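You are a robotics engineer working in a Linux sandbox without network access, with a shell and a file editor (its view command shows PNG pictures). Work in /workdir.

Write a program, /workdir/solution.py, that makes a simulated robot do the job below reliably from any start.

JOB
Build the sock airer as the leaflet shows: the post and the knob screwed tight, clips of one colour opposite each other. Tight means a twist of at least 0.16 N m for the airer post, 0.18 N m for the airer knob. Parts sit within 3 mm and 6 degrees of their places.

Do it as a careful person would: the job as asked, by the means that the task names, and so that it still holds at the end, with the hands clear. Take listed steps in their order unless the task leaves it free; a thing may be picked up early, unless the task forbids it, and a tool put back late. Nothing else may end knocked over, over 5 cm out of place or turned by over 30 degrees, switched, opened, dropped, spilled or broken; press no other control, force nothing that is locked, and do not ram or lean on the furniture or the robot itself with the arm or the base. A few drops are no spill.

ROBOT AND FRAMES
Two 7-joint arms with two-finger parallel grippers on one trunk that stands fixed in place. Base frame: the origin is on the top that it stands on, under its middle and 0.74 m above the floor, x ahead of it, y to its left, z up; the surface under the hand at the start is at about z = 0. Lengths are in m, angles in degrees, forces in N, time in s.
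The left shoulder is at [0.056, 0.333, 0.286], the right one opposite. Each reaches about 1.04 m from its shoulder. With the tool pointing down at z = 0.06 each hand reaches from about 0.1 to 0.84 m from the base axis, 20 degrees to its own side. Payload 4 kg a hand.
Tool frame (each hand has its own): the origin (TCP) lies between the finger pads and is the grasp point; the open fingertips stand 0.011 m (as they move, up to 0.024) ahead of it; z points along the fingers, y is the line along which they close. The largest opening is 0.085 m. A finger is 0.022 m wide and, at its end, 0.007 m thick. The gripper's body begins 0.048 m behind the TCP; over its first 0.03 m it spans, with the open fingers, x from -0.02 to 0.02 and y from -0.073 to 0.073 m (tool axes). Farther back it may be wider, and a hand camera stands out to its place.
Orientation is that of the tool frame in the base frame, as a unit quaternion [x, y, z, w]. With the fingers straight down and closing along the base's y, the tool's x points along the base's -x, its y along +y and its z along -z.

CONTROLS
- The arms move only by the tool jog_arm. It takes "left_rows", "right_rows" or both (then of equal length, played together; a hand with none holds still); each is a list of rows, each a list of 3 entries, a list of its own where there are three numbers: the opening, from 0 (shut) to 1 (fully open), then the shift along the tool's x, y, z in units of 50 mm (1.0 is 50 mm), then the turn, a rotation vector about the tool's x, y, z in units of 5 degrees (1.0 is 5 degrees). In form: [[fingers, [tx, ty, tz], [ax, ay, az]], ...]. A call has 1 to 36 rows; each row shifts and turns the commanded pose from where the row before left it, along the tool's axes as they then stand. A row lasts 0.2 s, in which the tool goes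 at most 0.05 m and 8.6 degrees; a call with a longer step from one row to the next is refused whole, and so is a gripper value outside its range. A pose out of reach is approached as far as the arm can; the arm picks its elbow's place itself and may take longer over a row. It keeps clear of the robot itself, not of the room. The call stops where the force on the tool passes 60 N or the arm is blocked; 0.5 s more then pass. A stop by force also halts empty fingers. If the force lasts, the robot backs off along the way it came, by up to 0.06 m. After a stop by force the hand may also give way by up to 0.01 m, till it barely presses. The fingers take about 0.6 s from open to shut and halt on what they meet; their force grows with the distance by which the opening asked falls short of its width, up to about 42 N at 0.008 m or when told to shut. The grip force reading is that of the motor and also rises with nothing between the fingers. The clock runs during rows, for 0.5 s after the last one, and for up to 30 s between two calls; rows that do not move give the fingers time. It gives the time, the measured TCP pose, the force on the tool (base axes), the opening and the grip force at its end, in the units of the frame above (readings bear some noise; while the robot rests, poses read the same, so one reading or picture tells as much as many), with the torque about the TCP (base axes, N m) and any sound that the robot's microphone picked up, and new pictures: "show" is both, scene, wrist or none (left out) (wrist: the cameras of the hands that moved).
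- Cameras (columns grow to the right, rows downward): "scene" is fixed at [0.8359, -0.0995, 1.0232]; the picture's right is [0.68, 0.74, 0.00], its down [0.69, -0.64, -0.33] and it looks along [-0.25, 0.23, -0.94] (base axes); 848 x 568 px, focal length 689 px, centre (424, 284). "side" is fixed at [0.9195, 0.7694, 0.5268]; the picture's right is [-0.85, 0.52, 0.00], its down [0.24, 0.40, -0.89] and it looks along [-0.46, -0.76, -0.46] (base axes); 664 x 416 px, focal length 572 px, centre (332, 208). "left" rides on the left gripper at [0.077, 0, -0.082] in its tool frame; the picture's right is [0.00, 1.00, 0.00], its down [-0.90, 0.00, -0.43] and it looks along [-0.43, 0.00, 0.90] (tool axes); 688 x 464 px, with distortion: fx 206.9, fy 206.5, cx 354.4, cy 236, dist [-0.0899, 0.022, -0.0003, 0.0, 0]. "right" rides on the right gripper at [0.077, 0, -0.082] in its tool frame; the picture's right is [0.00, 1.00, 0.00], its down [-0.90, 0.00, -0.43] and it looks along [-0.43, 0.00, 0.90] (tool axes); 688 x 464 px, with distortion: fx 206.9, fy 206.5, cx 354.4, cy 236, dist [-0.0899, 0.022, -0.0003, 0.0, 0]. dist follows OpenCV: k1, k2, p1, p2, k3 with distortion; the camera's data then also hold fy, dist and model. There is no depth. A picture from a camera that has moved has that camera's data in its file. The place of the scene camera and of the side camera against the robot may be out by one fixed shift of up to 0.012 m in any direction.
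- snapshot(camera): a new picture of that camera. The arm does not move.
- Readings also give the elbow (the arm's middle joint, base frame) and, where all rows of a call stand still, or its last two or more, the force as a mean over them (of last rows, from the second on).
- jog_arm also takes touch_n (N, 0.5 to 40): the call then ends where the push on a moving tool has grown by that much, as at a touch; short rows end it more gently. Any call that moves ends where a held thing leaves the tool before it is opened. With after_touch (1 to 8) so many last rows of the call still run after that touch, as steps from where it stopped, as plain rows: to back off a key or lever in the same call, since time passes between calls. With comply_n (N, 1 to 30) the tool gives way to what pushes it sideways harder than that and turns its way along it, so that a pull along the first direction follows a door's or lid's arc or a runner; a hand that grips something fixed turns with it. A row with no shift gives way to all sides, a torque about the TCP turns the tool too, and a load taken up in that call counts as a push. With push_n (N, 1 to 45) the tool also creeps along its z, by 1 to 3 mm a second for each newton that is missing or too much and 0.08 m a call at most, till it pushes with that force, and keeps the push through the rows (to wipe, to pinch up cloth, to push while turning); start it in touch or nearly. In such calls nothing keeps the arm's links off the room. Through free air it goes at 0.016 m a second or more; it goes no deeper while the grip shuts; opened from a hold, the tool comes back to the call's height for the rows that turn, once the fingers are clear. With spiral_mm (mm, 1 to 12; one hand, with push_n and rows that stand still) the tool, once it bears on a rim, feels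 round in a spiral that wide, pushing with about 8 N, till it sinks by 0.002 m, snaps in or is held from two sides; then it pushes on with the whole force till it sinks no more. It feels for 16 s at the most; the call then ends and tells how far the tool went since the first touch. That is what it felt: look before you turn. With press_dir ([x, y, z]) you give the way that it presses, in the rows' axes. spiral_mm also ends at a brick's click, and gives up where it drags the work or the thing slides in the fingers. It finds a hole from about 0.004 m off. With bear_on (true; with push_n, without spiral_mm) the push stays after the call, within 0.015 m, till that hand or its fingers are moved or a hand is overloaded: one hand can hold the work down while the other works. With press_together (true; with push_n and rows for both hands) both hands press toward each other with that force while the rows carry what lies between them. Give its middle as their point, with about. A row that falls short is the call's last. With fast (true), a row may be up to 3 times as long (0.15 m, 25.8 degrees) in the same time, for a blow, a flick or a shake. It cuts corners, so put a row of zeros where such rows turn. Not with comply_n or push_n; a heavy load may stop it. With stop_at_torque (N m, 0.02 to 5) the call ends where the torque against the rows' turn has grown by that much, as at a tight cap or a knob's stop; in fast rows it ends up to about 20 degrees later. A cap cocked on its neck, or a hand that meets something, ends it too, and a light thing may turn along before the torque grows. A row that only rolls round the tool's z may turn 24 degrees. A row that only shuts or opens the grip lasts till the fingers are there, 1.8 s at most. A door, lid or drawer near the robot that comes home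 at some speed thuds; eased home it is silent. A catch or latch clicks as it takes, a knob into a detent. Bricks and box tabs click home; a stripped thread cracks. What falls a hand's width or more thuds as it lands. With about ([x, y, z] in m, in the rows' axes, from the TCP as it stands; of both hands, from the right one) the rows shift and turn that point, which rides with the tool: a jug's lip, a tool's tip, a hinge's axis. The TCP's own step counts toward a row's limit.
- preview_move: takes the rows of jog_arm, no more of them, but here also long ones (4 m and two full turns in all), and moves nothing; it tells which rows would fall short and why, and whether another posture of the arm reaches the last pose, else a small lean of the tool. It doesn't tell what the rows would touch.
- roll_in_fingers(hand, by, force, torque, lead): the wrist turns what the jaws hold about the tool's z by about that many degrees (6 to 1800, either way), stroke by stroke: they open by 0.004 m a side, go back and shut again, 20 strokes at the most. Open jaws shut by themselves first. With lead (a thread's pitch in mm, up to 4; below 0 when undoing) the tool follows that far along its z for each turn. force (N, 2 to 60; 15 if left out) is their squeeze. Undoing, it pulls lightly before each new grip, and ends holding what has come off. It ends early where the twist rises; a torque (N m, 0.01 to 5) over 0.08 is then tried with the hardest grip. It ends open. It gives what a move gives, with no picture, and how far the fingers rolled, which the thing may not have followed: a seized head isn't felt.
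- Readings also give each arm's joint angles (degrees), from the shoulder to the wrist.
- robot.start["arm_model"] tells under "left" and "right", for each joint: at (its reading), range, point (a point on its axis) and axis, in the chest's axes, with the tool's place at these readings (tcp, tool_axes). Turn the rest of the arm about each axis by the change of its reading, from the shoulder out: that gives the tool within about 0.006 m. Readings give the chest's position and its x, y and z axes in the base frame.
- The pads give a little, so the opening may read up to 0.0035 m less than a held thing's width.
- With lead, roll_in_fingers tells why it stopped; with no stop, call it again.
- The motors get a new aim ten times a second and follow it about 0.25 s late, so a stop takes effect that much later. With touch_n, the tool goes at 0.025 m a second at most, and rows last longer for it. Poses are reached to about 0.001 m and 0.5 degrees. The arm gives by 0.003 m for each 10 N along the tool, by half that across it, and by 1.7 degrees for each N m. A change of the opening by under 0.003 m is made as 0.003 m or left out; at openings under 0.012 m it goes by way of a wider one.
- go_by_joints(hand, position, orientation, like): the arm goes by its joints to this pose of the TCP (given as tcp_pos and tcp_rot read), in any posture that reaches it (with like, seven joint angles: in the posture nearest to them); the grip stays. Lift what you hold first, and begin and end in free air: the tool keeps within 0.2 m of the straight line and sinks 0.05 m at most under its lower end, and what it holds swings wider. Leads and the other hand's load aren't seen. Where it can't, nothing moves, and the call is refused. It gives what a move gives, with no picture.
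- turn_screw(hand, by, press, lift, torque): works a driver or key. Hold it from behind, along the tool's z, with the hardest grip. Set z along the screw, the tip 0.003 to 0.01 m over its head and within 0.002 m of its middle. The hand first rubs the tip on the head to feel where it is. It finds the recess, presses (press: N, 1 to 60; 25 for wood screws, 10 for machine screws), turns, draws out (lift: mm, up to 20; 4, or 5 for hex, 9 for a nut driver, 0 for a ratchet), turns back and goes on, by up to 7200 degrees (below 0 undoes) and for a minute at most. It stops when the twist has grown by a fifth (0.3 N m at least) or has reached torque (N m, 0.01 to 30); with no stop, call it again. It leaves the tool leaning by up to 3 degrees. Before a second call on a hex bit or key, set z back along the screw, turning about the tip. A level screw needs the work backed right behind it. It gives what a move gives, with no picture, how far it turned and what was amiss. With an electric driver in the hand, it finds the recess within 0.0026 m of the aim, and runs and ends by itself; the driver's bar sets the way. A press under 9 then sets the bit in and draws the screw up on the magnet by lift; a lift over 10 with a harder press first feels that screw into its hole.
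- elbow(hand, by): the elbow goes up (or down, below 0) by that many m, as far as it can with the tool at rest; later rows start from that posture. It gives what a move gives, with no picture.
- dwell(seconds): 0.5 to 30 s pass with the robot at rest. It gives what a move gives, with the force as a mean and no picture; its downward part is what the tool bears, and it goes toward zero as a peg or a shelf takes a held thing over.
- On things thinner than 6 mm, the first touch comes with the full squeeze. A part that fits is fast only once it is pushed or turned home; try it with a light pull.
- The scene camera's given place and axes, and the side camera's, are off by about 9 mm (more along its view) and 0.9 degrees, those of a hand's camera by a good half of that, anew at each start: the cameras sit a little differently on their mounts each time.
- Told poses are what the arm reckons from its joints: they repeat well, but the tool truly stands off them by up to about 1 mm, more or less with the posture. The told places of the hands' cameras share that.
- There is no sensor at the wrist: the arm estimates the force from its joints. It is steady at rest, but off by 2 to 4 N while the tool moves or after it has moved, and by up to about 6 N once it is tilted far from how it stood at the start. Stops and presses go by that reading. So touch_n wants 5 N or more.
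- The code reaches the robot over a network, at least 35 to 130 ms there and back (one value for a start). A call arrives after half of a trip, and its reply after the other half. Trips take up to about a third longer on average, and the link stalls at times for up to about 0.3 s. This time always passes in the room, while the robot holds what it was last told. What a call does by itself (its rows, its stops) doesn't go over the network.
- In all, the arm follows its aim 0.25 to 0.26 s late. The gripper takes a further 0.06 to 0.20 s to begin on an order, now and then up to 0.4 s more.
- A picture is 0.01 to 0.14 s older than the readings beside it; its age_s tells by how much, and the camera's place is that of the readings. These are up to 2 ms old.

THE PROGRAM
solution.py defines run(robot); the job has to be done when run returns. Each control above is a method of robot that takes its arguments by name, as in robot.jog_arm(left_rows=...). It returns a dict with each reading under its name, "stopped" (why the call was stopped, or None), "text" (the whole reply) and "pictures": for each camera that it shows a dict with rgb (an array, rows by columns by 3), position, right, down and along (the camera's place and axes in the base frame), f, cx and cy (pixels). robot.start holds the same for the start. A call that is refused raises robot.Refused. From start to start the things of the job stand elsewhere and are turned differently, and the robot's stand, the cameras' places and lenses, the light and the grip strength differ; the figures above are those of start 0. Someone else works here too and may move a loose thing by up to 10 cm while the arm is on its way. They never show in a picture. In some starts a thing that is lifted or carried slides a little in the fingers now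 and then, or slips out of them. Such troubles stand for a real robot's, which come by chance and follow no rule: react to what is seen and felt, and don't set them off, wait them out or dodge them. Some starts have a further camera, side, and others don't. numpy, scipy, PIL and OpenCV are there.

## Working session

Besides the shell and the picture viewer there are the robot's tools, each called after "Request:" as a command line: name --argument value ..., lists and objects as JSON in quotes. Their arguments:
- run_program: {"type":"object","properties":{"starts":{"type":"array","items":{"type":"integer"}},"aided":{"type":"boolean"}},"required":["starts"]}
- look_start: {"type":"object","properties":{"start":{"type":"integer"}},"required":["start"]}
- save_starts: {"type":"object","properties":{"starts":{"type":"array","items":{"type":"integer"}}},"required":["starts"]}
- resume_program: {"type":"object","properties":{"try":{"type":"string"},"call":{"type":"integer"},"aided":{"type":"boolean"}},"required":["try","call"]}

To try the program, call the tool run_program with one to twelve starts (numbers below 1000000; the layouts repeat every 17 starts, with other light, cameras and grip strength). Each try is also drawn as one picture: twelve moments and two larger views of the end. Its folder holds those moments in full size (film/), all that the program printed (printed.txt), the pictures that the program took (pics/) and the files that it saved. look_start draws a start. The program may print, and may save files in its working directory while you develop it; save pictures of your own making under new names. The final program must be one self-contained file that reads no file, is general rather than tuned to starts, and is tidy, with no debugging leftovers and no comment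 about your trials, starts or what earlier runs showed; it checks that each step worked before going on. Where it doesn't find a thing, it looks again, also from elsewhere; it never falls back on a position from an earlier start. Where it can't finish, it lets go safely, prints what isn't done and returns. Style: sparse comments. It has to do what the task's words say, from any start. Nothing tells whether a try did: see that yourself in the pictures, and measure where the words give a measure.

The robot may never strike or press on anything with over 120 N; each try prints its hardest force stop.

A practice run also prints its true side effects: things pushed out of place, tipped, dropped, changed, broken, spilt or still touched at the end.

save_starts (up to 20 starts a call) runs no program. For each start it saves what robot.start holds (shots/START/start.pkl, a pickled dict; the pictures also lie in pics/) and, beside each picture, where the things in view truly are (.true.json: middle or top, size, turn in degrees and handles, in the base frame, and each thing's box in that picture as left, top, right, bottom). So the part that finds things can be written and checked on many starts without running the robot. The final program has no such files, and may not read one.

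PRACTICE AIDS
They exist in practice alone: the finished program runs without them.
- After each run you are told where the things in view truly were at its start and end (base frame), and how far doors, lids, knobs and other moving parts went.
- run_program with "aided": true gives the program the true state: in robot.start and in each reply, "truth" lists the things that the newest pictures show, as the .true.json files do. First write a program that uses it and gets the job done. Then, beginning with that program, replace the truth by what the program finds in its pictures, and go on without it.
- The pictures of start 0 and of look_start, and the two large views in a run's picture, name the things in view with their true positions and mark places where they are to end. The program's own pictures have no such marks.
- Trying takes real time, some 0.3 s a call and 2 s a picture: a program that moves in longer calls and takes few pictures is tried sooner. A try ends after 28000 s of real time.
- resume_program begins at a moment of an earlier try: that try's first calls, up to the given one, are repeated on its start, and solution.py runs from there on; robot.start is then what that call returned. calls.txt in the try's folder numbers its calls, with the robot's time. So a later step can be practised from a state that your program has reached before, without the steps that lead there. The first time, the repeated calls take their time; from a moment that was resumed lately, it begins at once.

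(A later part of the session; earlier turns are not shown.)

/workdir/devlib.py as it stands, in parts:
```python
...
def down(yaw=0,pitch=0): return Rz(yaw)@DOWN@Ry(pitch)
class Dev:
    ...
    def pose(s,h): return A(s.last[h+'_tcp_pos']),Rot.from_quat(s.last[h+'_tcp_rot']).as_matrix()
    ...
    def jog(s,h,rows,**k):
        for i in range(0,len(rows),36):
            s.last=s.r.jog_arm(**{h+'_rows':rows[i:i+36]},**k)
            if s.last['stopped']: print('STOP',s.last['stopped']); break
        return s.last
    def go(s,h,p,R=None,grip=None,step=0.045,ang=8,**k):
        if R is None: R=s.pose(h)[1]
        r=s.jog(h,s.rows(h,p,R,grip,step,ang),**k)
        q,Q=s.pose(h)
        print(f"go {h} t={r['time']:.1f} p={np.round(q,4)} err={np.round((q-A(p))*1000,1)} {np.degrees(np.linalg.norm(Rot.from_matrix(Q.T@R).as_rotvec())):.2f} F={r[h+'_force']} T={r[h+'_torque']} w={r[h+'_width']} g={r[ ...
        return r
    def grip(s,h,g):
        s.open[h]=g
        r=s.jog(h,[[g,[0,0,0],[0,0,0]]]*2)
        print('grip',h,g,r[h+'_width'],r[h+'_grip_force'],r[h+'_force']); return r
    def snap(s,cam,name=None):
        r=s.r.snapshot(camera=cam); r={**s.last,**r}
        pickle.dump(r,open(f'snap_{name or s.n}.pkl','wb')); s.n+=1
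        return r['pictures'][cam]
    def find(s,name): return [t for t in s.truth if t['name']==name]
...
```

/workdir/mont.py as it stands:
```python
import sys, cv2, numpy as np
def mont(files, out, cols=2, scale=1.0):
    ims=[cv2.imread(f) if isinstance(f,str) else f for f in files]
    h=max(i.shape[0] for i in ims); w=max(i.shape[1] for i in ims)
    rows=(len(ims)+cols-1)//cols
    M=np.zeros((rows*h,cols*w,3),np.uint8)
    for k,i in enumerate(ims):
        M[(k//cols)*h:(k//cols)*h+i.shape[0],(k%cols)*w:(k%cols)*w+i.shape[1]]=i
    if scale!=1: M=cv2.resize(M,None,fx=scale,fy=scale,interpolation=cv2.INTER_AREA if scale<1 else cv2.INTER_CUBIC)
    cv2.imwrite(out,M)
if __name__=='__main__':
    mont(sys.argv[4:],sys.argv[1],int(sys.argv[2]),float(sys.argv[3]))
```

View /workdir/view/a.png

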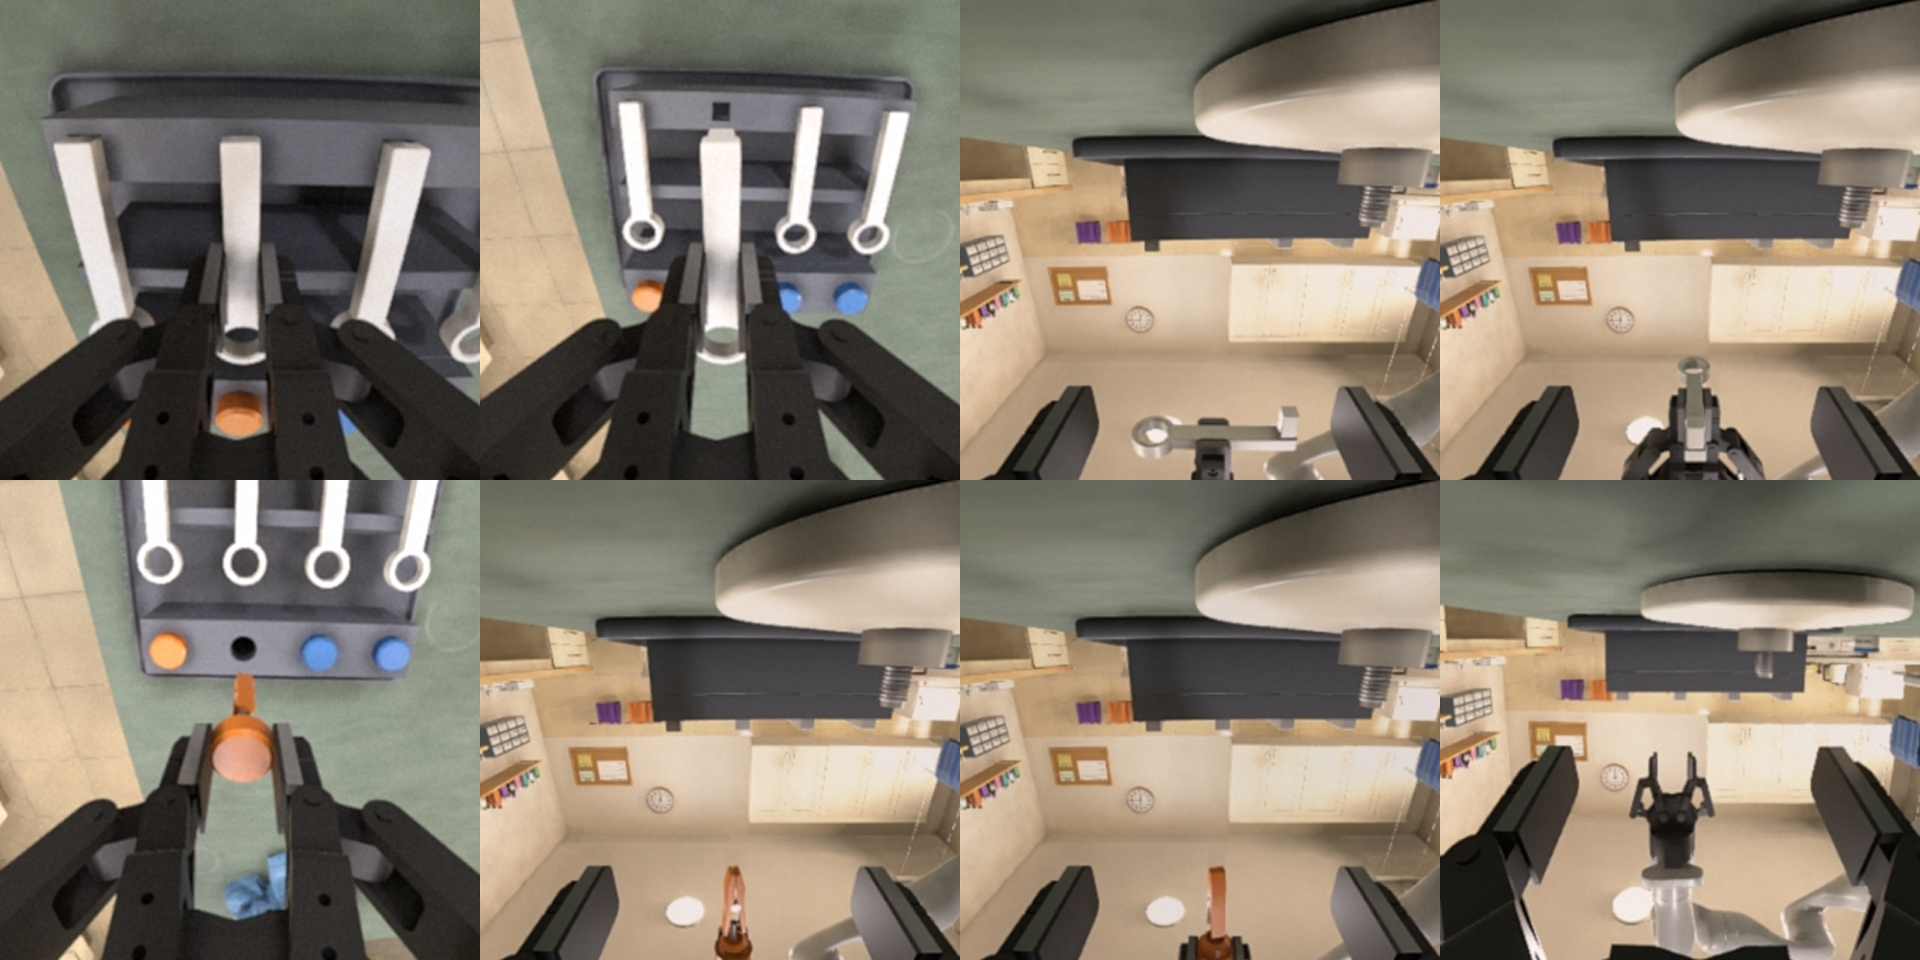

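```bash
cd /workdir
cat > vis0.py <<'E'
import numpy as np, cv2, pickle
from scipy.spatial.transform import Rotation as Rot
from scipy.optimize import least_squares
A=np.array
class View:
    def __init__(s,pic,fix=np.zeros(6)):
        s.rgb=pic['rgb'].astype(np.float32)
        s.R0=Rot.from_matrix(A([pic['right'],pic['down'],pic['along']]).T).as_matrix(); s.t0=A(pic['position'],float)
        s.f=A([pic['f'],pic.get('fy',pic['f'])]); s.c=A([pic['cx'],pic['cy']]); s.d=A(pic.get('dist',np.zeros(5)),float); s.set(fix)
    def set(s,fix):
        s.t=s.t0+s.R0@fix[:3]; s.R=s.R0@Rot.from_rotvec(fix[3:]).as_matrix()
    def px(s,P):
        q=(A(P)-s.t)@s.R; z=np.maximum(q[...,2],1e-3); x=q[...,0]/z; y=q[...,1]/z
        r=x*x+y*y; k1,k2,p1,p2,k3=s.d; g=1+r*(k1+r*(k2+r*k3))
        return np.stack([x*g+2*p1*x*y+p2*(r+2*x*x),y*g+p1*(r+2*y*y)+2*p2*x*y],-1)*s.f+s.c
    def ortho(s,o,u,v,w,h,res):
        a,b=np.meshgrid((np.arange(int(w/res))+.5)*res-w/2,(np.arange(int(h/res))+.5)*res-h/2)
        m=s.px(A(o)+a[...,None]*A(u)+b[...,None]*A(v)).astype(np.float32)
        return cv2.remap(s.rgb,m[...,0],m[...,1],cv2.INTER_CUBIC)
def load(run,name,cam): return pickle.load(open(f'/workdir/runs/{run}/snap_{name}.pkl','rb'))['pictures'][cam]
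def circle(c,r,z,n=72):
    a=np.arange(n)*2*np.pi/n
    return np.stack([c[0]+r*np.cos(a),c[1]+r*np.sin(a),0*a+z],1)
def grid(im,res,step=0.005):
    im=np.clip(im[:,:,::-1],0,255).astype(np.uint8).copy(); h,w=im.shape[:2]
    for k in range(-60,61):
        L=14 if k%2==0 else 7
        x=int(round(w/2-.5+k*step/res)); y=int(round(h/2-.5+k*step/res))
        cv2.line(im,(x,0),(x,L),(0,0,255)); cv2.line(im,(0,y),(L,y),(0,0,255))
        for j in range(-60,61,2):
            if k%2==0: cv2.circle(im,(x,int(round(h/2-.5+j*step/res))),1,(0,0,255),-1)
    return im
E
cat > cal0.py <<'E'
from vis0 import *
np.set_printoptions(precision=2,suppress=True,linewidth=200)
from scipy.ndimage import map_coordinates
def outline(v,x):
    # x: cx,cy,r,ztop
    T=circle(x[:2],x[2],x[3]); B=circle(x[:2],x[2],0.002)
    return T,B
for H,cam in(('R','right'),('L','left')):
    V=[View(load('004_start0',f'cal{H}{k}',cam)) for k in range(1,8)]
    x=np.r_[0.533,0.105,0.064,0.011,np.zeros(6)]
    for reach in (16,8,4,3):
        obs=[]
        for v in V:
            v.set(x[4:]); T,B=outline(v,x)
            nrm=np.c_[(T[:,:2]-x[:2])/x[2],np.zeros(len(T))]
            low=np.sum(nrm*(v.t-T),1)>0
            P=np.where(low[:,None],B,T); p=v.px(P); t=v.px(P+np.cross([0,0,1],nrm)*1e-4)-p; n=np.c_[t[:,1],-t[:,0]]; n/=np.linalg.norm(n,axis=1)[:,None]
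            n*=np.sign(np.sum(n*(p-p.mean(0)),1))[:,None]
            s=np.arange(-reach,reach+.1,.25); q=p[:,None]+s[None,:,None]*n[:,None]
            g=cv2.GaussianBlur(v.rgb[...,0]-0.5*v.rgb[...,1],(0,0),.8)
            pr=map_coordinates(g,[q[...,1],q[...,0]],order=3); d=-(pr[:,4:]-pr[:,:-4]); k=d.argmax(1); o=p+s[k+2][:,None]*n
            ok=(o[:,1]<275)&(d.max(1)>3)
            obs.append((low,ok,n,o))
        def res(x):
            out=[]
            for v,(low,ok,n,o) in zip(V,obs):
                v.set(x[4:]); T,B=outline(v,x); out.append(np.sum((v.px(np.where(low[:,None],B,T))-o)*n,1)[ok])
            return np.concatenate(out+[x[4:7]/0.005*.3,x[7:]/0.01*.3,[(x[2]-.064)/.0001]])
        r=least_squares(res,x,loss='soft_l1',f_scale=.3,x_scale=1e-3); x=r.x
        print(H,x[:7]*1000,np.degrees(x[7:]),np.median(np.abs(r.fun)))
    np.save(f'fix0_{cam}.npy',x[4:])
E
python3 cal0.py
```

```text
R [533.42 105.09  63.59   0.94  -2.43  -3.66  17.36] [-0.23 -0.3  -0.13] 0.22084510866896656
R [533.62 105.13  63.8    1.7   -1.88  -3.65  16.49] [-0.35 -0.49 -0.06] 0.19883781424004443
R [533.6  105.17  63.82   1.46  -1.95  -3.74  16.67] [-0.35 -0.46 -0.1 ] 0.2436845971082163
R [533.64 105.16  63.85   1.23  -1.93  -3.85  16.8 ] [-0.36 -0.47 -0.06] 0.2447819542851141
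L [533.5  104.92  64.11   4.55   1.31  -1.39   3.25] [ 0.4   0.25 -0.11] 0.24169634640030968
L [533.54 104.92  64.17   3.46   1.49  -1.8    4.14] [ 0.41  0.21 -0.12] 0.24695096923977322
L [533.53 104.88  64.12   3.79   1.44  -1.75   3.99] [ 0.39  0.21 -0.07] 0.24473497381003506
L [533.53 104.92  64.15   3.8    1.5   -1.77   3.88] [ 0.38  0.2  -0.1 ] 0.24863935776792517
```

```bash
cd /workdir; cat > solution.py <<'E'
import sys; sys.path.insert(0,'/workdir')
from devlib import *
def run(robot):
    d=Dev(robot)
    foot=A(d.find('airer foot')[0]['centre']); post=A(d.find('airer post')[0]['centre']); hub=A(d.find('airer hub')[0]['centre']); knob=A(d.find('airer knob')[0]['centre'])
    def look(h,t,dist,yaw,pitch,name):
        R=down(yaw,pitch); cam=A(t)-R@A([-0.3,0,0.954])*dist
        d.go(h,cam-R@A([0.077,0,-0.082]),R); d.jog(h,[[d.open[h],[0,0,0],[0,0,0]]]); d.snap(h,name)
    H=hub+[0,0,0.01]
    for k,(dist,yaw,pitch) in enumerate([(0.25,0,0),(0.14,0,0),(0.15,0,-20),(0.14,-70,0),(0.15,-140,25),(0.14,-210,0),(0.2,-140,0)]):
        look('right',H,dist,yaw,pitch,f'hubR{k}')
    look('right',post,0.15,-79,17,'post0')
    look('right',post,0.15,-169,17,'post1')
    look('right',knob,0.16,-180,45,'knob0')
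    look('right',knob,0.14,-180,17,'knob1')
    look('right',[0.584,-0.175,0.014],0.14,-180,17,'disc0')
    d.go('right',[0.5,-0.2,0.15],down(-90))
    d.go('right',[0.487,-0.02,0.12],down(-90,45))
    d.go('right',[0.487,-0.0,0.04],down(-90,50)); d.snap('right','foot0')
    d.go('right',[0.487,-0.02,0.15],down(-90,45))
    d.go('right',[0.45,-0.5,0.25],down(-90))
    d.go('left',[0.5,0.1,0.25],down(0))
    for k,(dist,yaw,pitch) in enumerate([(0.25,0,0),(0.14,0,0),(0.15,0,-20),(0.14,70,0),(0.15,140,25),(0.14,210,0),(0.2,140,0)]):
        look('left',H,dist,yaw,pitch,f'hubL{k}')
    d.go('left',[0.5,0.1,0.25],down(90))
    look('left',[0.543,0.267,0.084],0.14,86,17,'arm0')
    look('left',[0.551,0.368,0.084],0.14,86,17,'clip0')
E
```

```text
(no output)
```

Request:
run_program --starts '[0]' --aided true

```text
start 0: the program ran to its end; ended at 69 s after 71 calls; force stops 1, the hardest at 63 N; side effects: none; picture: runs/006_start0/film.png
truly, at the start (base frame, m): airer foot middle [0.487, 0.071, 0.021], turned 154.0 degrees; airer hub middle [0.474, -0.193, 0.014], turned -112.0 degrees; airer arm middle [0.599, 0.263, 0.07], turned 86.0 degrees; orange sock clip middle [0.607, 0.364, 0.047], turned 86.0 degrees; airer arm middle [0.543, 0.267, 0.07], turned 86.0 degrees; blue sock clip middle [0.495, 0.372, 0.047], turned 86.0 degrees; airer arm middle [0.487, 0.271, 0.07], turned 86.0 degrees; orange sock clip middle [0.551, 0.368, 0.047], turned 86.0 degrees; airer arm middle [0.432, 0.275, 0.07], turned 86.0 degrees; blue sock clip middle [0.439, 0.376, 0.047], turned 86.0 degrees; lock disc middle [0.584, -0.175, 0.009], turned 90.0 degrees; airer post middle [0.521, -0.313, 0.019], turned 11.0 degrees; airer knob middle [0.584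, -0.275, 0.023], turned 90.0 degrees; airer arm tray middle [0.518, 0.31, 0.037], turned 86.0 degrees; airer post tray middle [0.524, -0.225, 0.009], turned 90.0 degrees; sock airer leaflet middle [0.223, -0.042, 0.133], turned 94.0 degrees
truly, at the end (base frame, m): airer foot middle [0.487, 0.071, 0.021], turned 154.0 degrees; airer hub middle [0.474, -0.193, 0.014], turned -112.0 degrees; airer arm middle [0.599, 0.263, 0.07], turned 86.0 degrees; orange sock clip middle [0.607, 0.364, 0.047], turned 86.0 degrees; airer arm middle [0.543, 0.267, 0.07], turned 86.0 degrees; blue sock clip middle [0.495, 0.372, 0.047], turned 86.0 degrees; airer arm middle [0.487, 0.271, 0.07], turned 86.0 degrees; orange sock clip middle [0.551, 0.368, 0.047], turned 86.0 degrees; airer arm middle [0.432, 0.275, 0.07], turned 86.0 degrees; blue sock clip middle [0.439, 0.376, 0.047], turned 86.0 degrees; lock disc middle [0.584, -0.175, 0.009], turned 90.0 degrees; airer post middle [0.521, -0.313, 0.019], turned 11.0 degrees; airer knob middle [0.584, -0.275, 0.023], turned 90.0 degrees; airer post tray middle [0.524, -0.225, 0.009], turned 90.0 degrees; sock airer leaflet middle [0.223, -0.042, 0.133], turned 94.0 degrees; thread tape reel middle [0.138, -0.507, 0.023], turned 90.0 degrees
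err=[-0.3  0.1  0.3] 0.12 F=[0.1, 0.6, 0.2] T=[-0.09, -0.04, -0.11] w=0.0851 g=0.1
go right t=35.1 p=[ 0.535  -0.1748  0.0529] err=[-0.5  0.2 -0.2] 0.19 F=[-0.3, 0.0, 1.6] T=[-0.07, 0.0, -0.09] w=0.0851 g=0.0
go right t=39.4 p=[ 0.506  -0.1968  0.1345] err=[  6.    3.2 -15.5] 14.24 F=[-0.5, -0.1, 0.9] T=[0.07, -0.18, 0.01] w=0.0851 g=0.1
go right t=40.1 p=[ 0.5027 -0.1783  0.1334] err=[  15.7 -158.3   13.4] 40.25 F=[-1.0, -0.1, 0.6] T=[0.15, -0.17, -0.09] w=0.0851 g=0.1
go right t=40.9 p=[ 0.5017 -0.1723  0.1291] err=[  14.7 -172.3   89.1] 43.35 F=[-0.6, -0.2, 1.3] T=[0.19, -0.08, -0.05] w=0.0851 g=0.0
go right t=41.8 p=[ 0.4999 -0.1669  0.13  ] err=[  12.9 -146.9  -20. ] 37.29 F=[0.4, -0.4, 0.8] T=[0.21, -0.02, -0.04] w=0.0851 g=0.0
go right t=42.6 p=[ 0.4996 -0.1694  0.1314] err=[  49.6  330.6 -118.6] 16.24 F=[0.1, -0.2, 0.5] T=[0.19, -0.04, -0.04] w=0.0851 g=0.0
go left t=44.5 p=[0.5006 0.1001 0.2501] err=[0.6 0.1 0.1] 0.11 F=[0.4, -1.1, 2.2] T=[0.1, 0.23, -0.04] w=0.0851 g=0.1
go left t=46.3 p=[ 0.4884 -0.1016  0.2087] err=[12.4 91.4 28.2] 3.49 F=[0.1, 41.2, 23.3] T=[-3.17, 0.09, 0.07] w=0.084 g=0.0
go left t=48.0 p=[ 0.4888 -0.1026  0.2084] err=[-20.2  90.4 132.8] 3.81 F=[1.6, 43.5, 24.2] T=[-3.52, 0.36, 0.07] w=0.084 g=0.1
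go left t=49.6 p=[ 0.4888 -0.1026  0.2083] err=[  5.6  90.4 115.9] 20.24 F=[1.6, 43.5, 24.0] T=[-3.52, 0.36, 0.07] w=0.084 g=0.0
go left t=51.2 p=[ 0.4886 -0.1032  0.2074] err=[  2.6  56.9 131.8] 68.49 F=[0.1, 43.7, 24.4] T=[-3.57, 0.29, 0.12] w=0.084 g=0.1
STOP stopped in row 9 (left hand): the force on the tool passed its limit at 63 N (the readings are from after the stop) (hand on the other arm); the commanded pose is now the measured one
go left t=54.6 p=[ 0.4723 -0.1343  0.1796] err=[ 40.3  23.5 113.7] 80.76 F=[-3.3, 2.2, 4.9] T=[-0.07, -0.13, 0.12] w=0.0851 g=0.0
go left t=60.8 p=[ 0.432  -0.2265  0.096 ] err=[-11.7 -16.   20.4] 8.20 F=[-24.1, -5.3, 22.6] T=[0.79, -4.83, -0.12] w=0.0851 g=0.0
go left t=62.9 p=[ 0.4317 -0.2258  0.0957] err=[-29.3 -43.7 -37.1] 67.79 F=[-22.7, -5.7, 23.0] T=[0.75, -4.64, -0.2] w=0.0851 g=0.0
go left t=65.1 p=[ 0.433  -0.2056  0.0987] err=[ -67.  -305.6 -151.3] 108.72 F=[-25.9, -9.9, 15.2] T=[1.07, -4.63, -0.91] w=0.0851 g=0.1
go left t=66.1 p=[ 0.4332 -0.2039  0.0987] err=[-113.2 -519.3  -24.4] 112.05 F=[-25.2, -9.5, 14.0] T=[1.11, -4.58, -1.01] w=0.0851 g=0.0
go left t=68.1 p=[ 0.4332 -0.2039  0.0988] err=[-121.2 -620.3  -24.3] 112.05 F=[-24.9, -9.5, 14.2] T=[1.08, -4.53, -1.0] w=0.0851 g=0.0
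```

```bash
cd /workdir; cut -c1-100 runs/006_start0/printed.txt | head -14; python3 - <<'E'
import pickle
for n in ['hubR%d'%k for k in range(7)]+['post0','post1','knob0','knob1','disc0','foot0']:
    r=pickle.load(open(f'runs/006_start0/snap_{n}.pkl','rb')); print(n,r['right_joint angles'],r['right_elbow'])
E
```

```text
go right t=1.3 p=[ 0.4755 -0.1935  0.1808] err=[-0.5 -0.5  0.3] 0.16 F=[-0.5, 0.0, 0.7] T=[-0.09, -0
go right t=3.5 p=[ 0.5091 -0.1923  0.0748] err=[ 0.1  0.7 -0.8] 0.11 F=[-0.7, -0.5, 0.4] T=[0.06, -0
go right t=5.7 p=[ 0.4825 -0.1937  0.0927] err=[-0.7 -0.7  0.3] 0.26 F=[-0.8, 0.6, 0.3] T=[-0.22, -0
go right t=9.1 p=[ 0.4857 -0.2263  0.076 ] err=[-0.3 -0.4  0.4] 0.33 F=[-0.2, 0.4, 0.7] T=[-0.02, -0
go right t=12.5 p=[ 0.4323 -0.2285  0.0652] err=[ 0.3 -0.3 -0.7] 0.37 F=[-0.2, 0.8, 0.6] T=[-0.18, -
go right t=16.2 p=[ 0.4431 -0.1754  0.0763] err=[-0.6  0.1  0.7] 0.23 F=[-0.2, -0.1, 0.5] T=[0.18, 0
go right t=19.4 p=[ 0.4612 -0.2041  0.1327] err=[ 0.2 -0.2 -0.1] 0.26 F=[-0.3, 0.2, -0.3] T=[-0.1, -
go right t=22.6 p=[ 0.5309 -0.3612  0.0673] err=[ 0.7 -0.6 -0.8] 0.16 F=[0.8, 0.6, 1.6] T=[0.0, 0.12
go right t=26.5 p=[ 0.4741 -0.3222  0.0685] err=[0.7 0.  0.4] 0.27 F=[0.8, 0.4, 0.0] T=[0.03, 0.1, -
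go right t=29.5 p=[ 0.5142 -0.2743  0.0527] err=[0.7 0.7 0.3] 0.24 F=[-0.9, 1.5, 0.7] T=[-0.22, -0.3
go right t=32.9 p=[ 0.5352 -0.2749  0.0624] err=[-0.3  0.1  0.3] 0.12 F=[0.1, 0.6, 0.2] T=[-0.09, -0
go right t=35.1 p=[ 0.535  -0.1748  0.0529] err=[-0.5  0.2 -0.2] 0.19 F=[-0.3, 0.0, 1.6] T=[-0.07, 0
go right t=39.4 p=[ 0.506  -0.1968  0.1345] err=[  6.    3.2 -15.5] 14.24 F=[-0.5, -0.1, 0.9] T=[0.0
go right t=40.1 p=[ 0.5027 -0.1783  0.1334] err=[  15.7 -158.3   13.4] 40.25 F=[-1.0, -0.1, 0.6] T=[
hubR0 [-2.6, 28.3, -30.0, 98.5, 16.4, 57.5, 146.7] [0.256, -0.345, 0.6581]
hubR1 [0.6, 41.0, -25.4, 99.3, 23.4, 45.0, 142.8] [0.3341, -0.333, 0.6051]
hubR2 [20.6, 27.7, -3.3, 123.6, 43.0, 13.7, 115.9] [0.2447, -0.2661, 0.6589]
hubR3 [10.0, 35.3, -5.2, 105.8, 4.9, 39.3, 92.3] [0.3001, -0.2929, 0.6289]
hubR4 [-23.1, 35.2, -36.0, 137.7, -33.0, -10.2, 69.7] [0.2778, -0.4302, 0.632]
hubR5 [56.1, 41.4, 51.6, 112.3, -43.9, 48.4, -10.0] [0.224, -0.1002, 0.5981]
hubR6 [43.3, 30.5, 37.3, 107.5, -23.7, 49.8, 45.5] [0.222, -0.1859, 0.6469]
post0 [-17.0, 43.5, -4.7, 93.5, -15.9, 51.5, 125.3] [0.3349, -0.4201, 0.591]
post1 [5.2, 28.9, 9.5, 128.5, -53.0, 10.6, 64.7] [0.2639, -0.317, 0.654]
knob0 [-13.0, 53.9, -36.6, 144.4, -30.0, -66.8, 27.7] [0.3881, -0.4121, 0.5369]
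knob1 [-17.0, 40.3, -36.1, 116.1, -112.4, -27.0, 110.3] [0.3162, -0.4149, 0.6092]
disc0 [-1.1, 43.1, -34.1, 111.3, -113.0, -31.5, 98.9] [0.3452, -0.3421, 0.5951]
foot0 [-16.7, 96.1, -125.4, 101.4, -88.9, -117.4, 175.3] [0.457, -0.465, 0.2461]
```

```bash
cd /workdir
cat > cal1.py <<'E'
from vis0 import *
np.set_printoptions(precision=2,suppress=True,linewidth=200)
from scipy.ndimage import map_coordinates
def model(x):
    # cx,cy,z,yaw,half,centre half,socket half,socket r
    c,s=np.cos(x[3]),np.sin(x[3]); M=A([[c,-s],[s,c]]); P=[];N=[];K=[]
    for k,(o,h,sg,n) in enumerate([((0,0),x[4],1,9),((0,0),x[5],-1,3)]+[((x[7]*a,x[7]*b),x[6],-1,3) for a,b in((1,0),(0,1),(-1,0),(0,-1))]):
        for d in A([(1,0),(0,1),(-1,0),(0,-1)]):
            for t in np.linspace(-1,1,n)*(.85 if k==0 else .5):
                P.append(A(o)+d*h+A([-d[1],d[0]])*h*t); N.append(d*sg); K.append(k)
    P=A(P)@M.T+x[:2]; N=A(N)@M.T
    return np.c_[P,np.full(len(P),x[2])],np.c_[N,np.zeros(len(N))],A(K)
V=[View(load('006_start0',f'hubR{k}','right')) for k in range(7)]
x=np.r_[0.474,-0.193,0.024,np.radians(-112),0.028,0.0057,0.0052,0.0175,np.zeros(6)]
for it,reach in enumerate((12,8,4,3,2,2)):
    obs=[]
    for v in V:
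        v.set(x[8:]); P,N,K=model(x); p=v.px(P); t=v.px(P+np.cross([0,0,1],N)*1e-4)-p; n=np.c_[t[:,1],-t[:,0]]; n/=np.linalg.norm(n,axis=1)[:,None]
        n*=np.sign(np.sum(n*(v.px(P+N*1e-4)-p),1))[:,None]
        s=np.arange(-reach-.5,reach+.6,.125); q=p[:,None]+s[None,:,None]*n[:,None]
        g=cv2.GaussianBlur(v.rgb[...,1] if it>1 else v.rgb[...,1]-v.rgb[...,0],(0,0),.6)
        pr=map_coordinates(g,[q[...,1],q[...,0]],order=3); d=-(pr[:,8:]-pr[:,:-8]); k=d.argmax(1); o=p+s[k+4][:,None]*n
        ok=(d.max(1)>4)&((K==0)|(it>1))
        obs.append((ok,n,o))
    def res(x):
        out=[];P,N,K=model(x)
        for v,(ok,n,o) in zip(V,obs):
            v.set(x[8:]); out.append(np.sum((v.px(P)-o)*n,1)[ok])
        return np.concatenate(out+[x[8:11]/0.005*.3,x[11:]/0.01*.3,(x[4:8]-[.028,.0057,.0052,.0175])/.01])
    r=least_squares(res,x,loss='soft_l1',f_scale=.2,x_scale=1e-3); x=r.x
    print(x[:3]*1000,np.degrees(x[3]).round(2),x[4:8]*1000,x[8:11]*1000,np.degrees(x[11:]),np.median(np.abs(r.fun)))
np.save('fix0_right.npy',x[8:])
P,N,K=model(x)
for v,(ok,n,o) in zip(V,obs):
    v.set(x[8:]); e=np.sum((v.px(P)-o)*n,1); sh=np.linalg.lstsq(n[ok],e[ok],rcond=None)[0]; print(sh, np.std(e[ok]-n[ok]@sh))
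E
python3 cal1.py; python3 - <<'E'
from vis0 import *
from mont import mont
fx=np.load('fix0_right.npy'); res=0.000125
a=np.radians(11); u=-A([np.cos(a),np.sin(a),0]); w=A([-u[1],u[0],0])*-1
ims=[grid(View(load('006_start0',n,'right'),fx).ortho([0.521,-0.313,0.019],u+[0,0,0.05],w,0.17,0.05,res),res) for n in('post0','post1')]
mont(ims,'view/a.png',1)
E
```

```text
[ 474.89 -193.21   23.73] -111.63 [28.55  5.7   5.2  17.5 ] [-1.88 -0.13  6.01] [-0.58 -0.44 -0.15] 0.1217713224288709
[ 474.9  -193.2    23.71] -111.41 [28.58  5.7   5.2  17.5 ] [-1.9  -0.19  5.93] [-0.61 -0.4  -0.32] 0.1331092627294702
[ 474.81 -193.2    24.38] -111.58 [28.08  6.33  5.29 18.03] [-1.91 -0.19  7.35] [-0.56 -0.4  -0.23] 0.11552772748439229
[ 474.81 -193.2    24.37] -111.64 [28.07  6.33  5.29 18.02] [-1.92 -0.22  7.41] [-0.56 -0.41 -0.17] 0.12405720140920627
[ 474.81 -193.2    24.38] -111.6 [28.08  6.33  5.29 18.02] [-1.92 -0.22  7.39] [-0.57 -0.41 -0.2 ] 0.12503263331159423
[ 474.81 -193.2    24.38] -111.61 [28.06  6.33  5.29 18.01] [-1.92 -0.22  7.45] [-0.56 -0.41 -0.2 ] 0.12504015897201165
[ 0.1  -0.09] 0.11062641632555995
[0.05 0.12] 0.11827130655274277
[-0.06  0.08] 0.15865177386987409
[ 0.02 -0.07] 0.14200752662165228
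[-0.16  0.06] 0.17650934280996214
[ 0.15 -0.22] 0.16588394433579948
[-0.11  0.1 ] 0.14927305665581292
```

View /workdir/view/a.png

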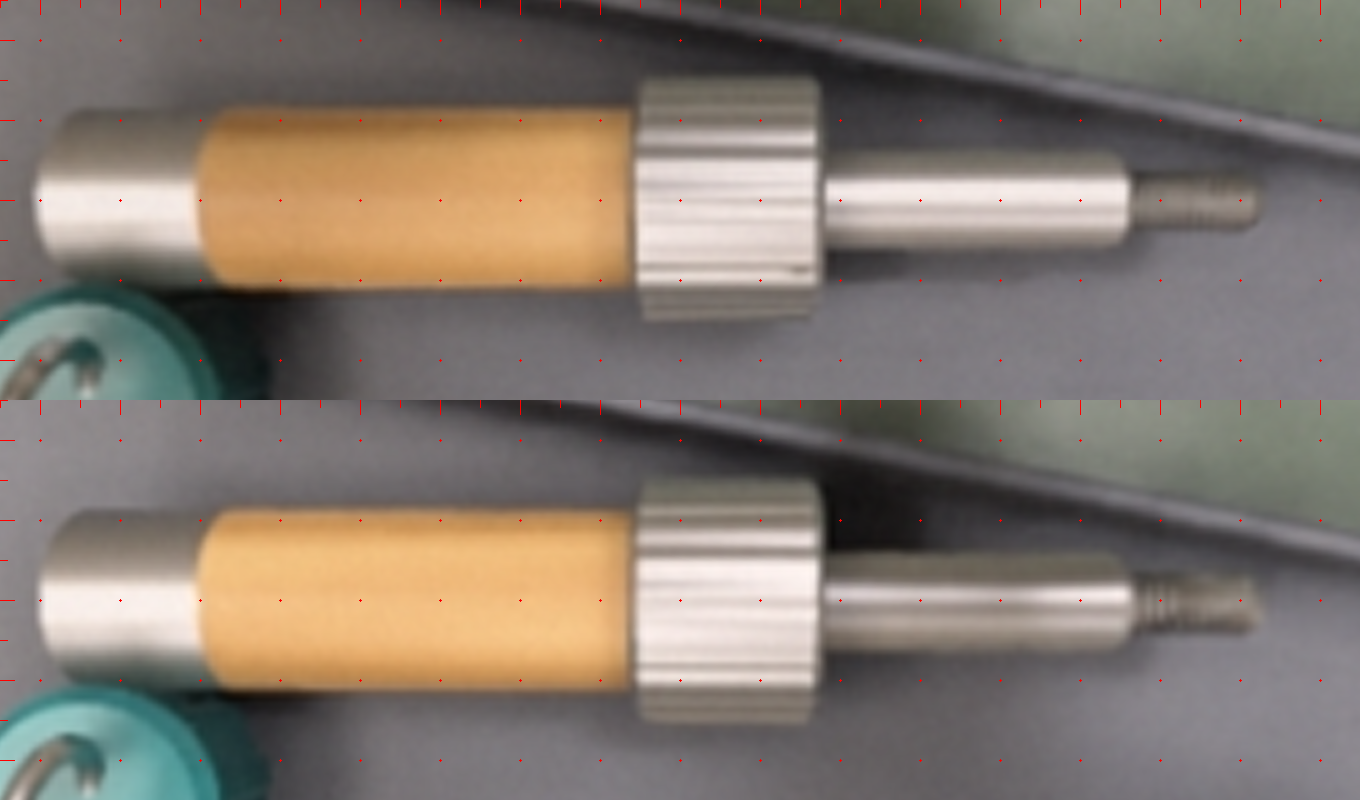

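```bash
cd /workdir
cat > solution.py <<'E'
import sys; sys.path.insert(0,'/workdir')
from devlib import *
def run(robot):
    d=Dev(robot); h='right'
    post=A(d.find('airer post')[0]['centre'])
    R=down(-90)
    d.go('left',[0.4,0.45,0.3],down(0))
    d.go(h,[post[0],post[1],0.25],R)
    for ax in (0,1):
      for st in (0.0003,):
        out=[]
        for sg in [1]*6+[-1]*6:
            v=[0,0,0]; v[ax]=sg*st/0.05
            d.jog(h,[[1,v,[0,0,0]]]); out.append(d.pose(h)[0][1-ax])
        print(ax,st,np.round((A(out)-out[0])*1000,1))
    d.last=robot.dwell(seconds=2); print(d.pose(h)[0])
    d.go(h,[post[0],post[1],0.18],R,grip=0.6)
    d.snap(h,'pre')
    d.go(h,[post[0],post[1],0.004+0.090+0.004],R)
    d.grip(h,0)
    d.snap(h,'held')
    d.go(h,[post[0],post[1],0.2],R)
    d.snap(h,'up'); print([t for t in d.last['truth'] if t['name']=='airer post'])
    d.go(h,[0.49,0.0,0.2],R)
    d.snap(h,'over')
    foot=A([t for t in d.last['truth'] if t['name']=='airer foot'][0]['centre'])
    d.go(h,[foot[0],foot[1],0.145],R)
    d.go(h,[foot[0],foot[1],0.145],R)
    d.snap(h,'over2');print([t for t in d.last['truth'] if t['name'] in('airer post','airer foot')])
    d.go(h,[foot[0],foot[1],0.115],R,touch_n=6,step=0.002)
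    d.snap(h,'touch');print([t for t in d.last['truth'] if t['name'] in('airer post','airer foot')])
E
```

```text
(no output)
```

Request:
run_program --starts '[7]' --aided true

```text
start 7: the program ran to its end; ended at 41 s after 41 calls; force stops 0; side effects: sa post is still touched; picture: runs/007_start7/film.png
truly, at the start (base frame, m): airer foot middle [0.488, 0.015, 0.021], turned 64.0 degrees; airer hub middle [0.481, -0.253, 0.014], turned 66.0 degrees; airer arm middle [0.593, 0.223, 0.07], turned 80.0 degrees; orange sock clip middle [0.61, 0.323, 0.047], turned 80.0 degrees; airer arm middle [0.538, 0.232, 0.07], turned 80.0 degrees; blue sock clip middle [0.5, 0.342, 0.047], turned 80.0 degrees; airer arm middle [0.483, 0.242, 0.07], turned 80.0 degrees; orange sock clip middle [0.555, 0.332, 0.047], turned 80.0 degrees; airer arm middle [0.428, 0.251, 0.07], turned 80.0 degrees; blue sock clip middle [0.445, 0.351, 0.047], turned 80.0 degrees; lock disc middle [0.597, -0.243, 0.009], turned 96.0 degrees; airer post middle [0.449, -0.325, 0.076], turned 90.0 degrees; airer knob middle [0.577, -0.301, 0.019], turned 101.0 degrees; sock airer leaflet middle [0.205, -0.011, 0.133], turned 78.0 degrees; airer arm tray middle [0.518, 0.278, 0.037], turned 80.0 degrees; airer post tray middle [0.524, -0.275, 0.009], turned 90.0 degrees
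truly, at the end (base frame, m): airer foot middle [0.488, 0.015, 0.021], turned 64.0 degrees; airer hub middle [0.481, -0.253, 0.014], turned 66.0 degrees; airer arm middle [0.593, 0.223, 0.07], turned 80.0 degrees; orange sock clip middle [0.61, 0.323, 0.047], turned 80.0 degrees; airer arm middle [0.538, 0.232, 0.07], turned 80.0 degrees; blue sock clip middle [0.5, 0.342, 0.047], turned 80.0 degrees; airer arm middle [0.483, 0.242, 0.07], turned 80.0 degrees; orange sock clip middle [0.555, 0.332, 0.047], turned 80.0 degrees; airer arm middle [0.428, 0.251, 0.07], turned 80.0 degrees; blue sock clip middle [0.445, 0.351, 0.047], turned 80.0 degrees; lock disc middle [0.597, -0.243, 0.009], turned 96.0 degrees; airer post middle [0.488, 0.015, 0.105], turned 90.0 degrees; airer knob middle [0.582, -0.3, 0.019], turned 11.0 degrees; airer arm tray middle [0.518, 0.278, 0.037], turned 80.0 degrees; sock airer leaflet middle [0.205, -0.011, 0.133], turned 78.0 degrees; airer post tray middle [0.524, -0.275, 0.009], turned 90.0 degrees
go left t=2.4 p=[0.4005 0.4491 0.3004] err=[ 0.5 -0.9  0.4] 0.00 F=[-1.1, 0.3, -1.1] T=[-0.07, -0.07, -0.08] w=0.0851 g=0.1
go right t=5.4 p=[ 0.4488 -0.3258  0.2507] err=[-0.2 -0.8  0.7] 0.26 F=[-1.1, -0.4, 0.8] T=[0.06, -0.08, -0.02] w=0.0851 g=0.1
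0 0.0003 [0.  0.  1.2 1.1 1.1 2.1 2.  0.9 0.9 0.9 0.  0. ]
1 0.0003 [0.  1.1 1.  1.  2.  1.9 1.9 1.9 0.9 1.  1.  0.4]
[ 0.4491 -0.3253  0.2501]
go right t=29.1 p=[ 0.449  -0.3258  0.1792] err=[ 0.  -0.8 -0.8] 0.54 F=[0.1, -0.7, 0.5] T=[0.05, 0.13, 0.03] w=0.0511 g=0.0
go right t=30.2 p=[ 0.4493 -0.3246  0.0996] err=[0.3 0.4 1.6] 0.30 F=[-0.6, 0.2, 2.3] T=[0.2, -0.15, -0.13] w=0.0511 g=0.2
grip right 0 0.0301 21.0 [-1.8, 0.2, 3.2]
go right t=33.1 p=[ 0.449  -0.3252  0.1994] err=[ 0.  -0.2 -0.6] 0.40 F=[0.2, -1.0, -0.5] T=[0.23, -0.06, -0.25] w=0.0301 g=20.8
[{'name': 'airer post', 'centre': [0.449, -0.326, 0.176], 'size': [0.03, 0.03, 0.144], 'yaw': 90.0, 'tilt': 0, 'foot_top_z': [0.104, 0.248]}]
go right t=36.2 p=[ 0.4905 -0.0007  0.1984] err=[ 0.5 -0.7 -1.6] 0.32 F=[-0.1, -0.1, -0.9] T=[-0.04, 0.1, -0.16] w=0.0301 g=20.6
go right t=37.4 p=[0.488  0.0146 0.1451] err=[ 0.  -0.4  0.1] 0.26 F=[0.2, 0.0, -0.5] T=[0.01, 0.02, -0.21] w=0.0301 g=20.7
go right t=38.2 p=[0.4877 0.0155 0.1448] err=[-0.3  0.5 -0.2] 0.26 F=[0.1, 0.2, -1.0] T=[0.05, -0.08, -0.14] w=0.0301 g=20.7
[{'name': 'airer foot', 'centre': [0.488, 0.015, 0.021], 'size': [0.128, 0.128, 0.042], 'yaw': 64.0, 'tilt': 0, 'foot_top_z': [0.0, 0.042]}, {'name': 'airer post', 'centre': [0.488, 0.015, 0.121], 'size': [0.03, 0.03, 0.144], 'yaw': 90.0, 'tilt': 0, 'foot_top_z': [0.049, 0.193]}]
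STOP stopped in row 10 (right hand): the force on the tool changed by as much as was asked; the commanded pose now lies on the row's line, as far along as the tool got
go right t=41.0 p=[0.4877 0.0152 0.1285] err=[-0.3  0.2 13.5] 0.26 F=[-0.3, 0.0, 0.6] T=[0.03, 0.16, -0.03] w=0.0301 g=21.1
[{'name': 'airer foot', 'centre': [0.488, 0.015, 0.021], 'size': [0.128, 0.128, 0.042], 'yaw': 64.0, 'tilt': 0, 'foot_top_z': [0.0, 0.042]}, {'name': 'airer post', 'centre': [0.488, 0.015, 0.105], 'size': [0.03, 0.03, 0.144], 'yaw': 90.0, 'tilt': 0, 'foot_top_z': [0.033, 0.177]}]
```

```bash
cd /workdir; cat >> devlib.py <<'E'
def tr(d,*names,cam='scene'):
    r=d.r.snapshot(camera=cam)
    print('   TRUE',[(t['name'].split()[-1],t.get('centre'),t.get('yaw'),t.get('tilt')) for t in r.get('truth',[]) if any(n in t['name'] and 'tray' not in t['name'] for n in names)]); return r
def extra(r):
    import re
    return ' | '.join(l for l in r['text'].split('\n') if not re.match(r'(left|right)_|chest|time',l))
E
cat > solution.py <<'E'
import sys; sys.path.insert(0,'/workdir')
from devlib import *
def run(robot):
    d=Dev(robot) if 'right_width' in robot.start else None
    if d is None:
        robot.start=robot.dwell(seconds=0.5); d=Dev(robot)
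    h='right'
    d.grip(h,0.6); d.last=robot.dwell(seconds=2); tr(d,'post','foot')
    d.grip(h,0); tr(d,'post','foot')
    for i in range(4):
        r=d.last=robot.roll_in_fingers(hand=h,by=540,force=20,torque=0.25,lead=1.5)
        print(r['time'],r['right_tcp_pos'],r['right_force'],r['right_torque'],r['right_width'],r['right_joint angles'],extra(r)); tr(d,'post','foot')
    print({k:v for k,v in r.items() if k not in('text','truth') and not k.startswith('left')})
E
```

```text
(no output)
```

Request:
resume_program --try "007_start7" --call 41 --aided true

```text
start 7: the program ran to its end; ended at 170 s after 13 calls; force stops 0; side effects: none; picture: runs/008_start7/film.png
truly, at the start (base frame, m): airer foot middle [0.488, 0.015, 0.021], turned 64.0 degrees; airer hub middle [0.481, -0.253, 0.014], turned 66.0 degrees; airer arm middle [0.593, 0.223, 0.07], turned 80.0 degrees; orange sock clip middle [0.61, 0.323, 0.047], turned 80.0 degrees; airer arm middle [0.538, 0.232, 0.07], turned 80.0 degrees; blue sock clip middle [0.5, 0.342, 0.047], turned 80.0 degrees; airer arm middle [0.483, 0.242, 0.07], turned 80.0 degrees; orange sock clip middle [0.555, 0.332, 0.047], turned 80.0 degrees; airer arm middle [0.428, 0.251, 0.07], turned 80.0 degrees; blue sock clip middle [0.445, 0.351, 0.047], turned 80.0 degrees; lock disc middle [0.597, -0.243, 0.009], turned 96.0 degrees; airer post middle [0.449, -0.325, 0.076], turned 90.0 degrees; airer knob middle [0.577, -0.301, 0.019], turned 101.0 degrees; sock airer leaflet middle [0.205, -0.011, 0.133], turned 78.0 degrees; airer arm tray middle [0.518, 0.278, 0.037], turned 80.0 degrees; airer post tray middle [0.524, -0.275, 0.009], turned 90.0 degrees
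truly, at the end (base frame, m): airer foot middle [0.488, 0.015, 0.021], turned 64.0 degrees; airer hub middle [0.481, -0.253, 0.014], turned 66.0 degrees; airer arm middle [0.593, 0.223, 0.07], turned 80.0 degrees; orange sock clip middle [0.61, 0.323, 0.047], turned 80.0 degrees; airer arm middle [0.538, 0.232, 0.07], turned 80.0 degrees; blue sock clip middle [0.5, 0.342, 0.047], turned 80.0 degrees; airer arm middle [0.483, 0.242, 0.07], turned 80.0 degrees; orange sock clip middle [0.555, 0.332, 0.047], turned 80.0 degrees; airer arm middle [0.428, 0.251, 0.07], turned 80.0 degrees; blue sock clip middle [0.445, 0.351, 0.047], turned 80.0 degrees; lock disc middle [0.597, -0.243, 0.009], turned 96.0 degrees; airer post middle [0.488, 0.015, 0.1], turned 90.0 degrees; airer knob middle [0.582, -0.3, 0.019], turned 11.0 degrees; airer arm tray middle [0.518, 0.278, 0.037], turned 80.0 degrees; sock airer leaflet middle [0.205, -0.011, 0.133], turned 78.0 degrees; airer post tray middle [0.524, -0.275, 0.009], turned 90.0 degrees
grip right 0.6 0.0511 0.1 [-0.9, -0.2, 0.4]
   TRUE [('foot', [0.488, 0.015, 0.021], 64.0, 0), ('post', [0.488, 0.015, 0.105], 90.0, 0)]
grip right 0 0.0301 21.1 [-3.1, -0.6, 1.2]
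   TRUE [('foot', [0.488, 0.015, 0.021], 64.0, 0), ('post', [0.488, 0.015, 0.105], 90.0, 0)]
83.8 [0.4879, 0.0152, 0.1268] [-0.2, -0.6, -0.2] [0.2, 0.07, -0.05] 0.0448 [59.2, 45.5, 37.7, 80.5, -29.2, 63.8, -106.9] fingers rolled: 540.0 | strokes: 4
   TRUE [('foot', [0.488, 0.015, 0.021], 64.0, 0), ('post', [0.488, 0.015, 0.103], -6.0, 0)]
130.2 [0.4879, 0.0145, 0.125] [-1.0, -0.4, -0.1] [0.21, -0.16, -0.09] 0.0448 [53.6, 43.5, 27.2, 80.5, -21.7, 60.9, -112.5] fingers rolled: 540.0 | strokes: 4
   TRUE [('foot', [0.488, 0.015, 0.021], 64.0, 0), ('post', [0.488, 0.015, 0.101], -105.0, 0)]
158.0 [0.488, 0.0142, 0.1248] [-1.1, -0.7, -0.8] [0.07, -0.27, -0.16] 0.0448 [47.5, 42.3, 16.4, 80.2, -13.7, 59.4, -81.6] fingers rolled: 190.0 | strokes: 3 | stopped: the twist at the wrist rose to the torque asked for
   TRUE [('foot', [0.488, 0.015, 0.021], 64.0, 0), ('post', [0.488, 0.015, 0.1], 92.0, 0)]
169.8 [0.4884, 0.0141, 0.1247] [-1.1, -1.2, 0.2] [0.31, -0.17, 0.02] 0.0448 [48.1, 42.3, 17.6, 80.4, -14.7, 59.3, -85.8] fingers rolled: 2.0 | strokes: 2 | stopped: the twist at the wrist rose to the torque asked for
   TRUE [('foot', [0.488, 0.015, 0.021], 64.0, 0), ('post', [0.488, 0.015, 0.1], 90.0, 0)]
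{'stopped': 'the twist at the wrist rose to the torque asked for', 'time': 169.8, 'right_tcp_pos': [0.4884, 0.0141, 0.1247], 'right_tcp_rot': [0.872, -0.489, -0.006, -0.004], 'right_force': [-1.1, -1.2, 0.2], 'right_mean force': [-1.07, -1.31, 0.25], 'right_torque': [0.31, -0.17, 0.02], 'right_width': 0.0448, 'right_grip_force': 0.1, 'right_joint angles': [48.1, 42.3, 17.6, 80.4, -14.7, 59.3, -85.8], 'right_elbow': [0.254, -0.122, 0.596], 'chest position': [0.0, 0.0001, 0.2859], 'chest axes': [[1.0, 0.0, 0.0], [0.0, 1.0, 0.0], [0.0, 0.0, 1.0]], 'fingers rolled': 2.0, 'strokes': 2, 'pictures': {}}
```

```bash
cd /workdir
cat runs/008_start7/calls.txt | tail -5; cat > solution.py <<'E'
import sys; sys.path.insert(0,'/workdir')
from devlib import *
def run(robot):
    robot.start=robot.dwell(seconds=0.5); d=Dev(robot)
    h='right'
    d.grip(h,0); d.last=robot.dwell(seconds=1); print(d.last['right_torque'])
    for i in range(14):
        r=d.jog(h,[[0,[0,0,0],[0,0,0.4]]]); r=d.last=robot.dwell(seconds=0.5)
        yaw=np.degrees(np.arctan2(*(-d.pose(h)[1][[1,0],0])))
        print(i,round(yaw,1),r['right_torque'],r['right_force'],extra(r)[-60:]); 
        if i%2: tr(d,'post','foot')
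E
```

```text
50 130.3 s snapshot
51 158.0 s roll_in_fingers
52 158.2 s snapshot
53 169.8 s roll_in_fingers
54 169.9 s snapshot
```

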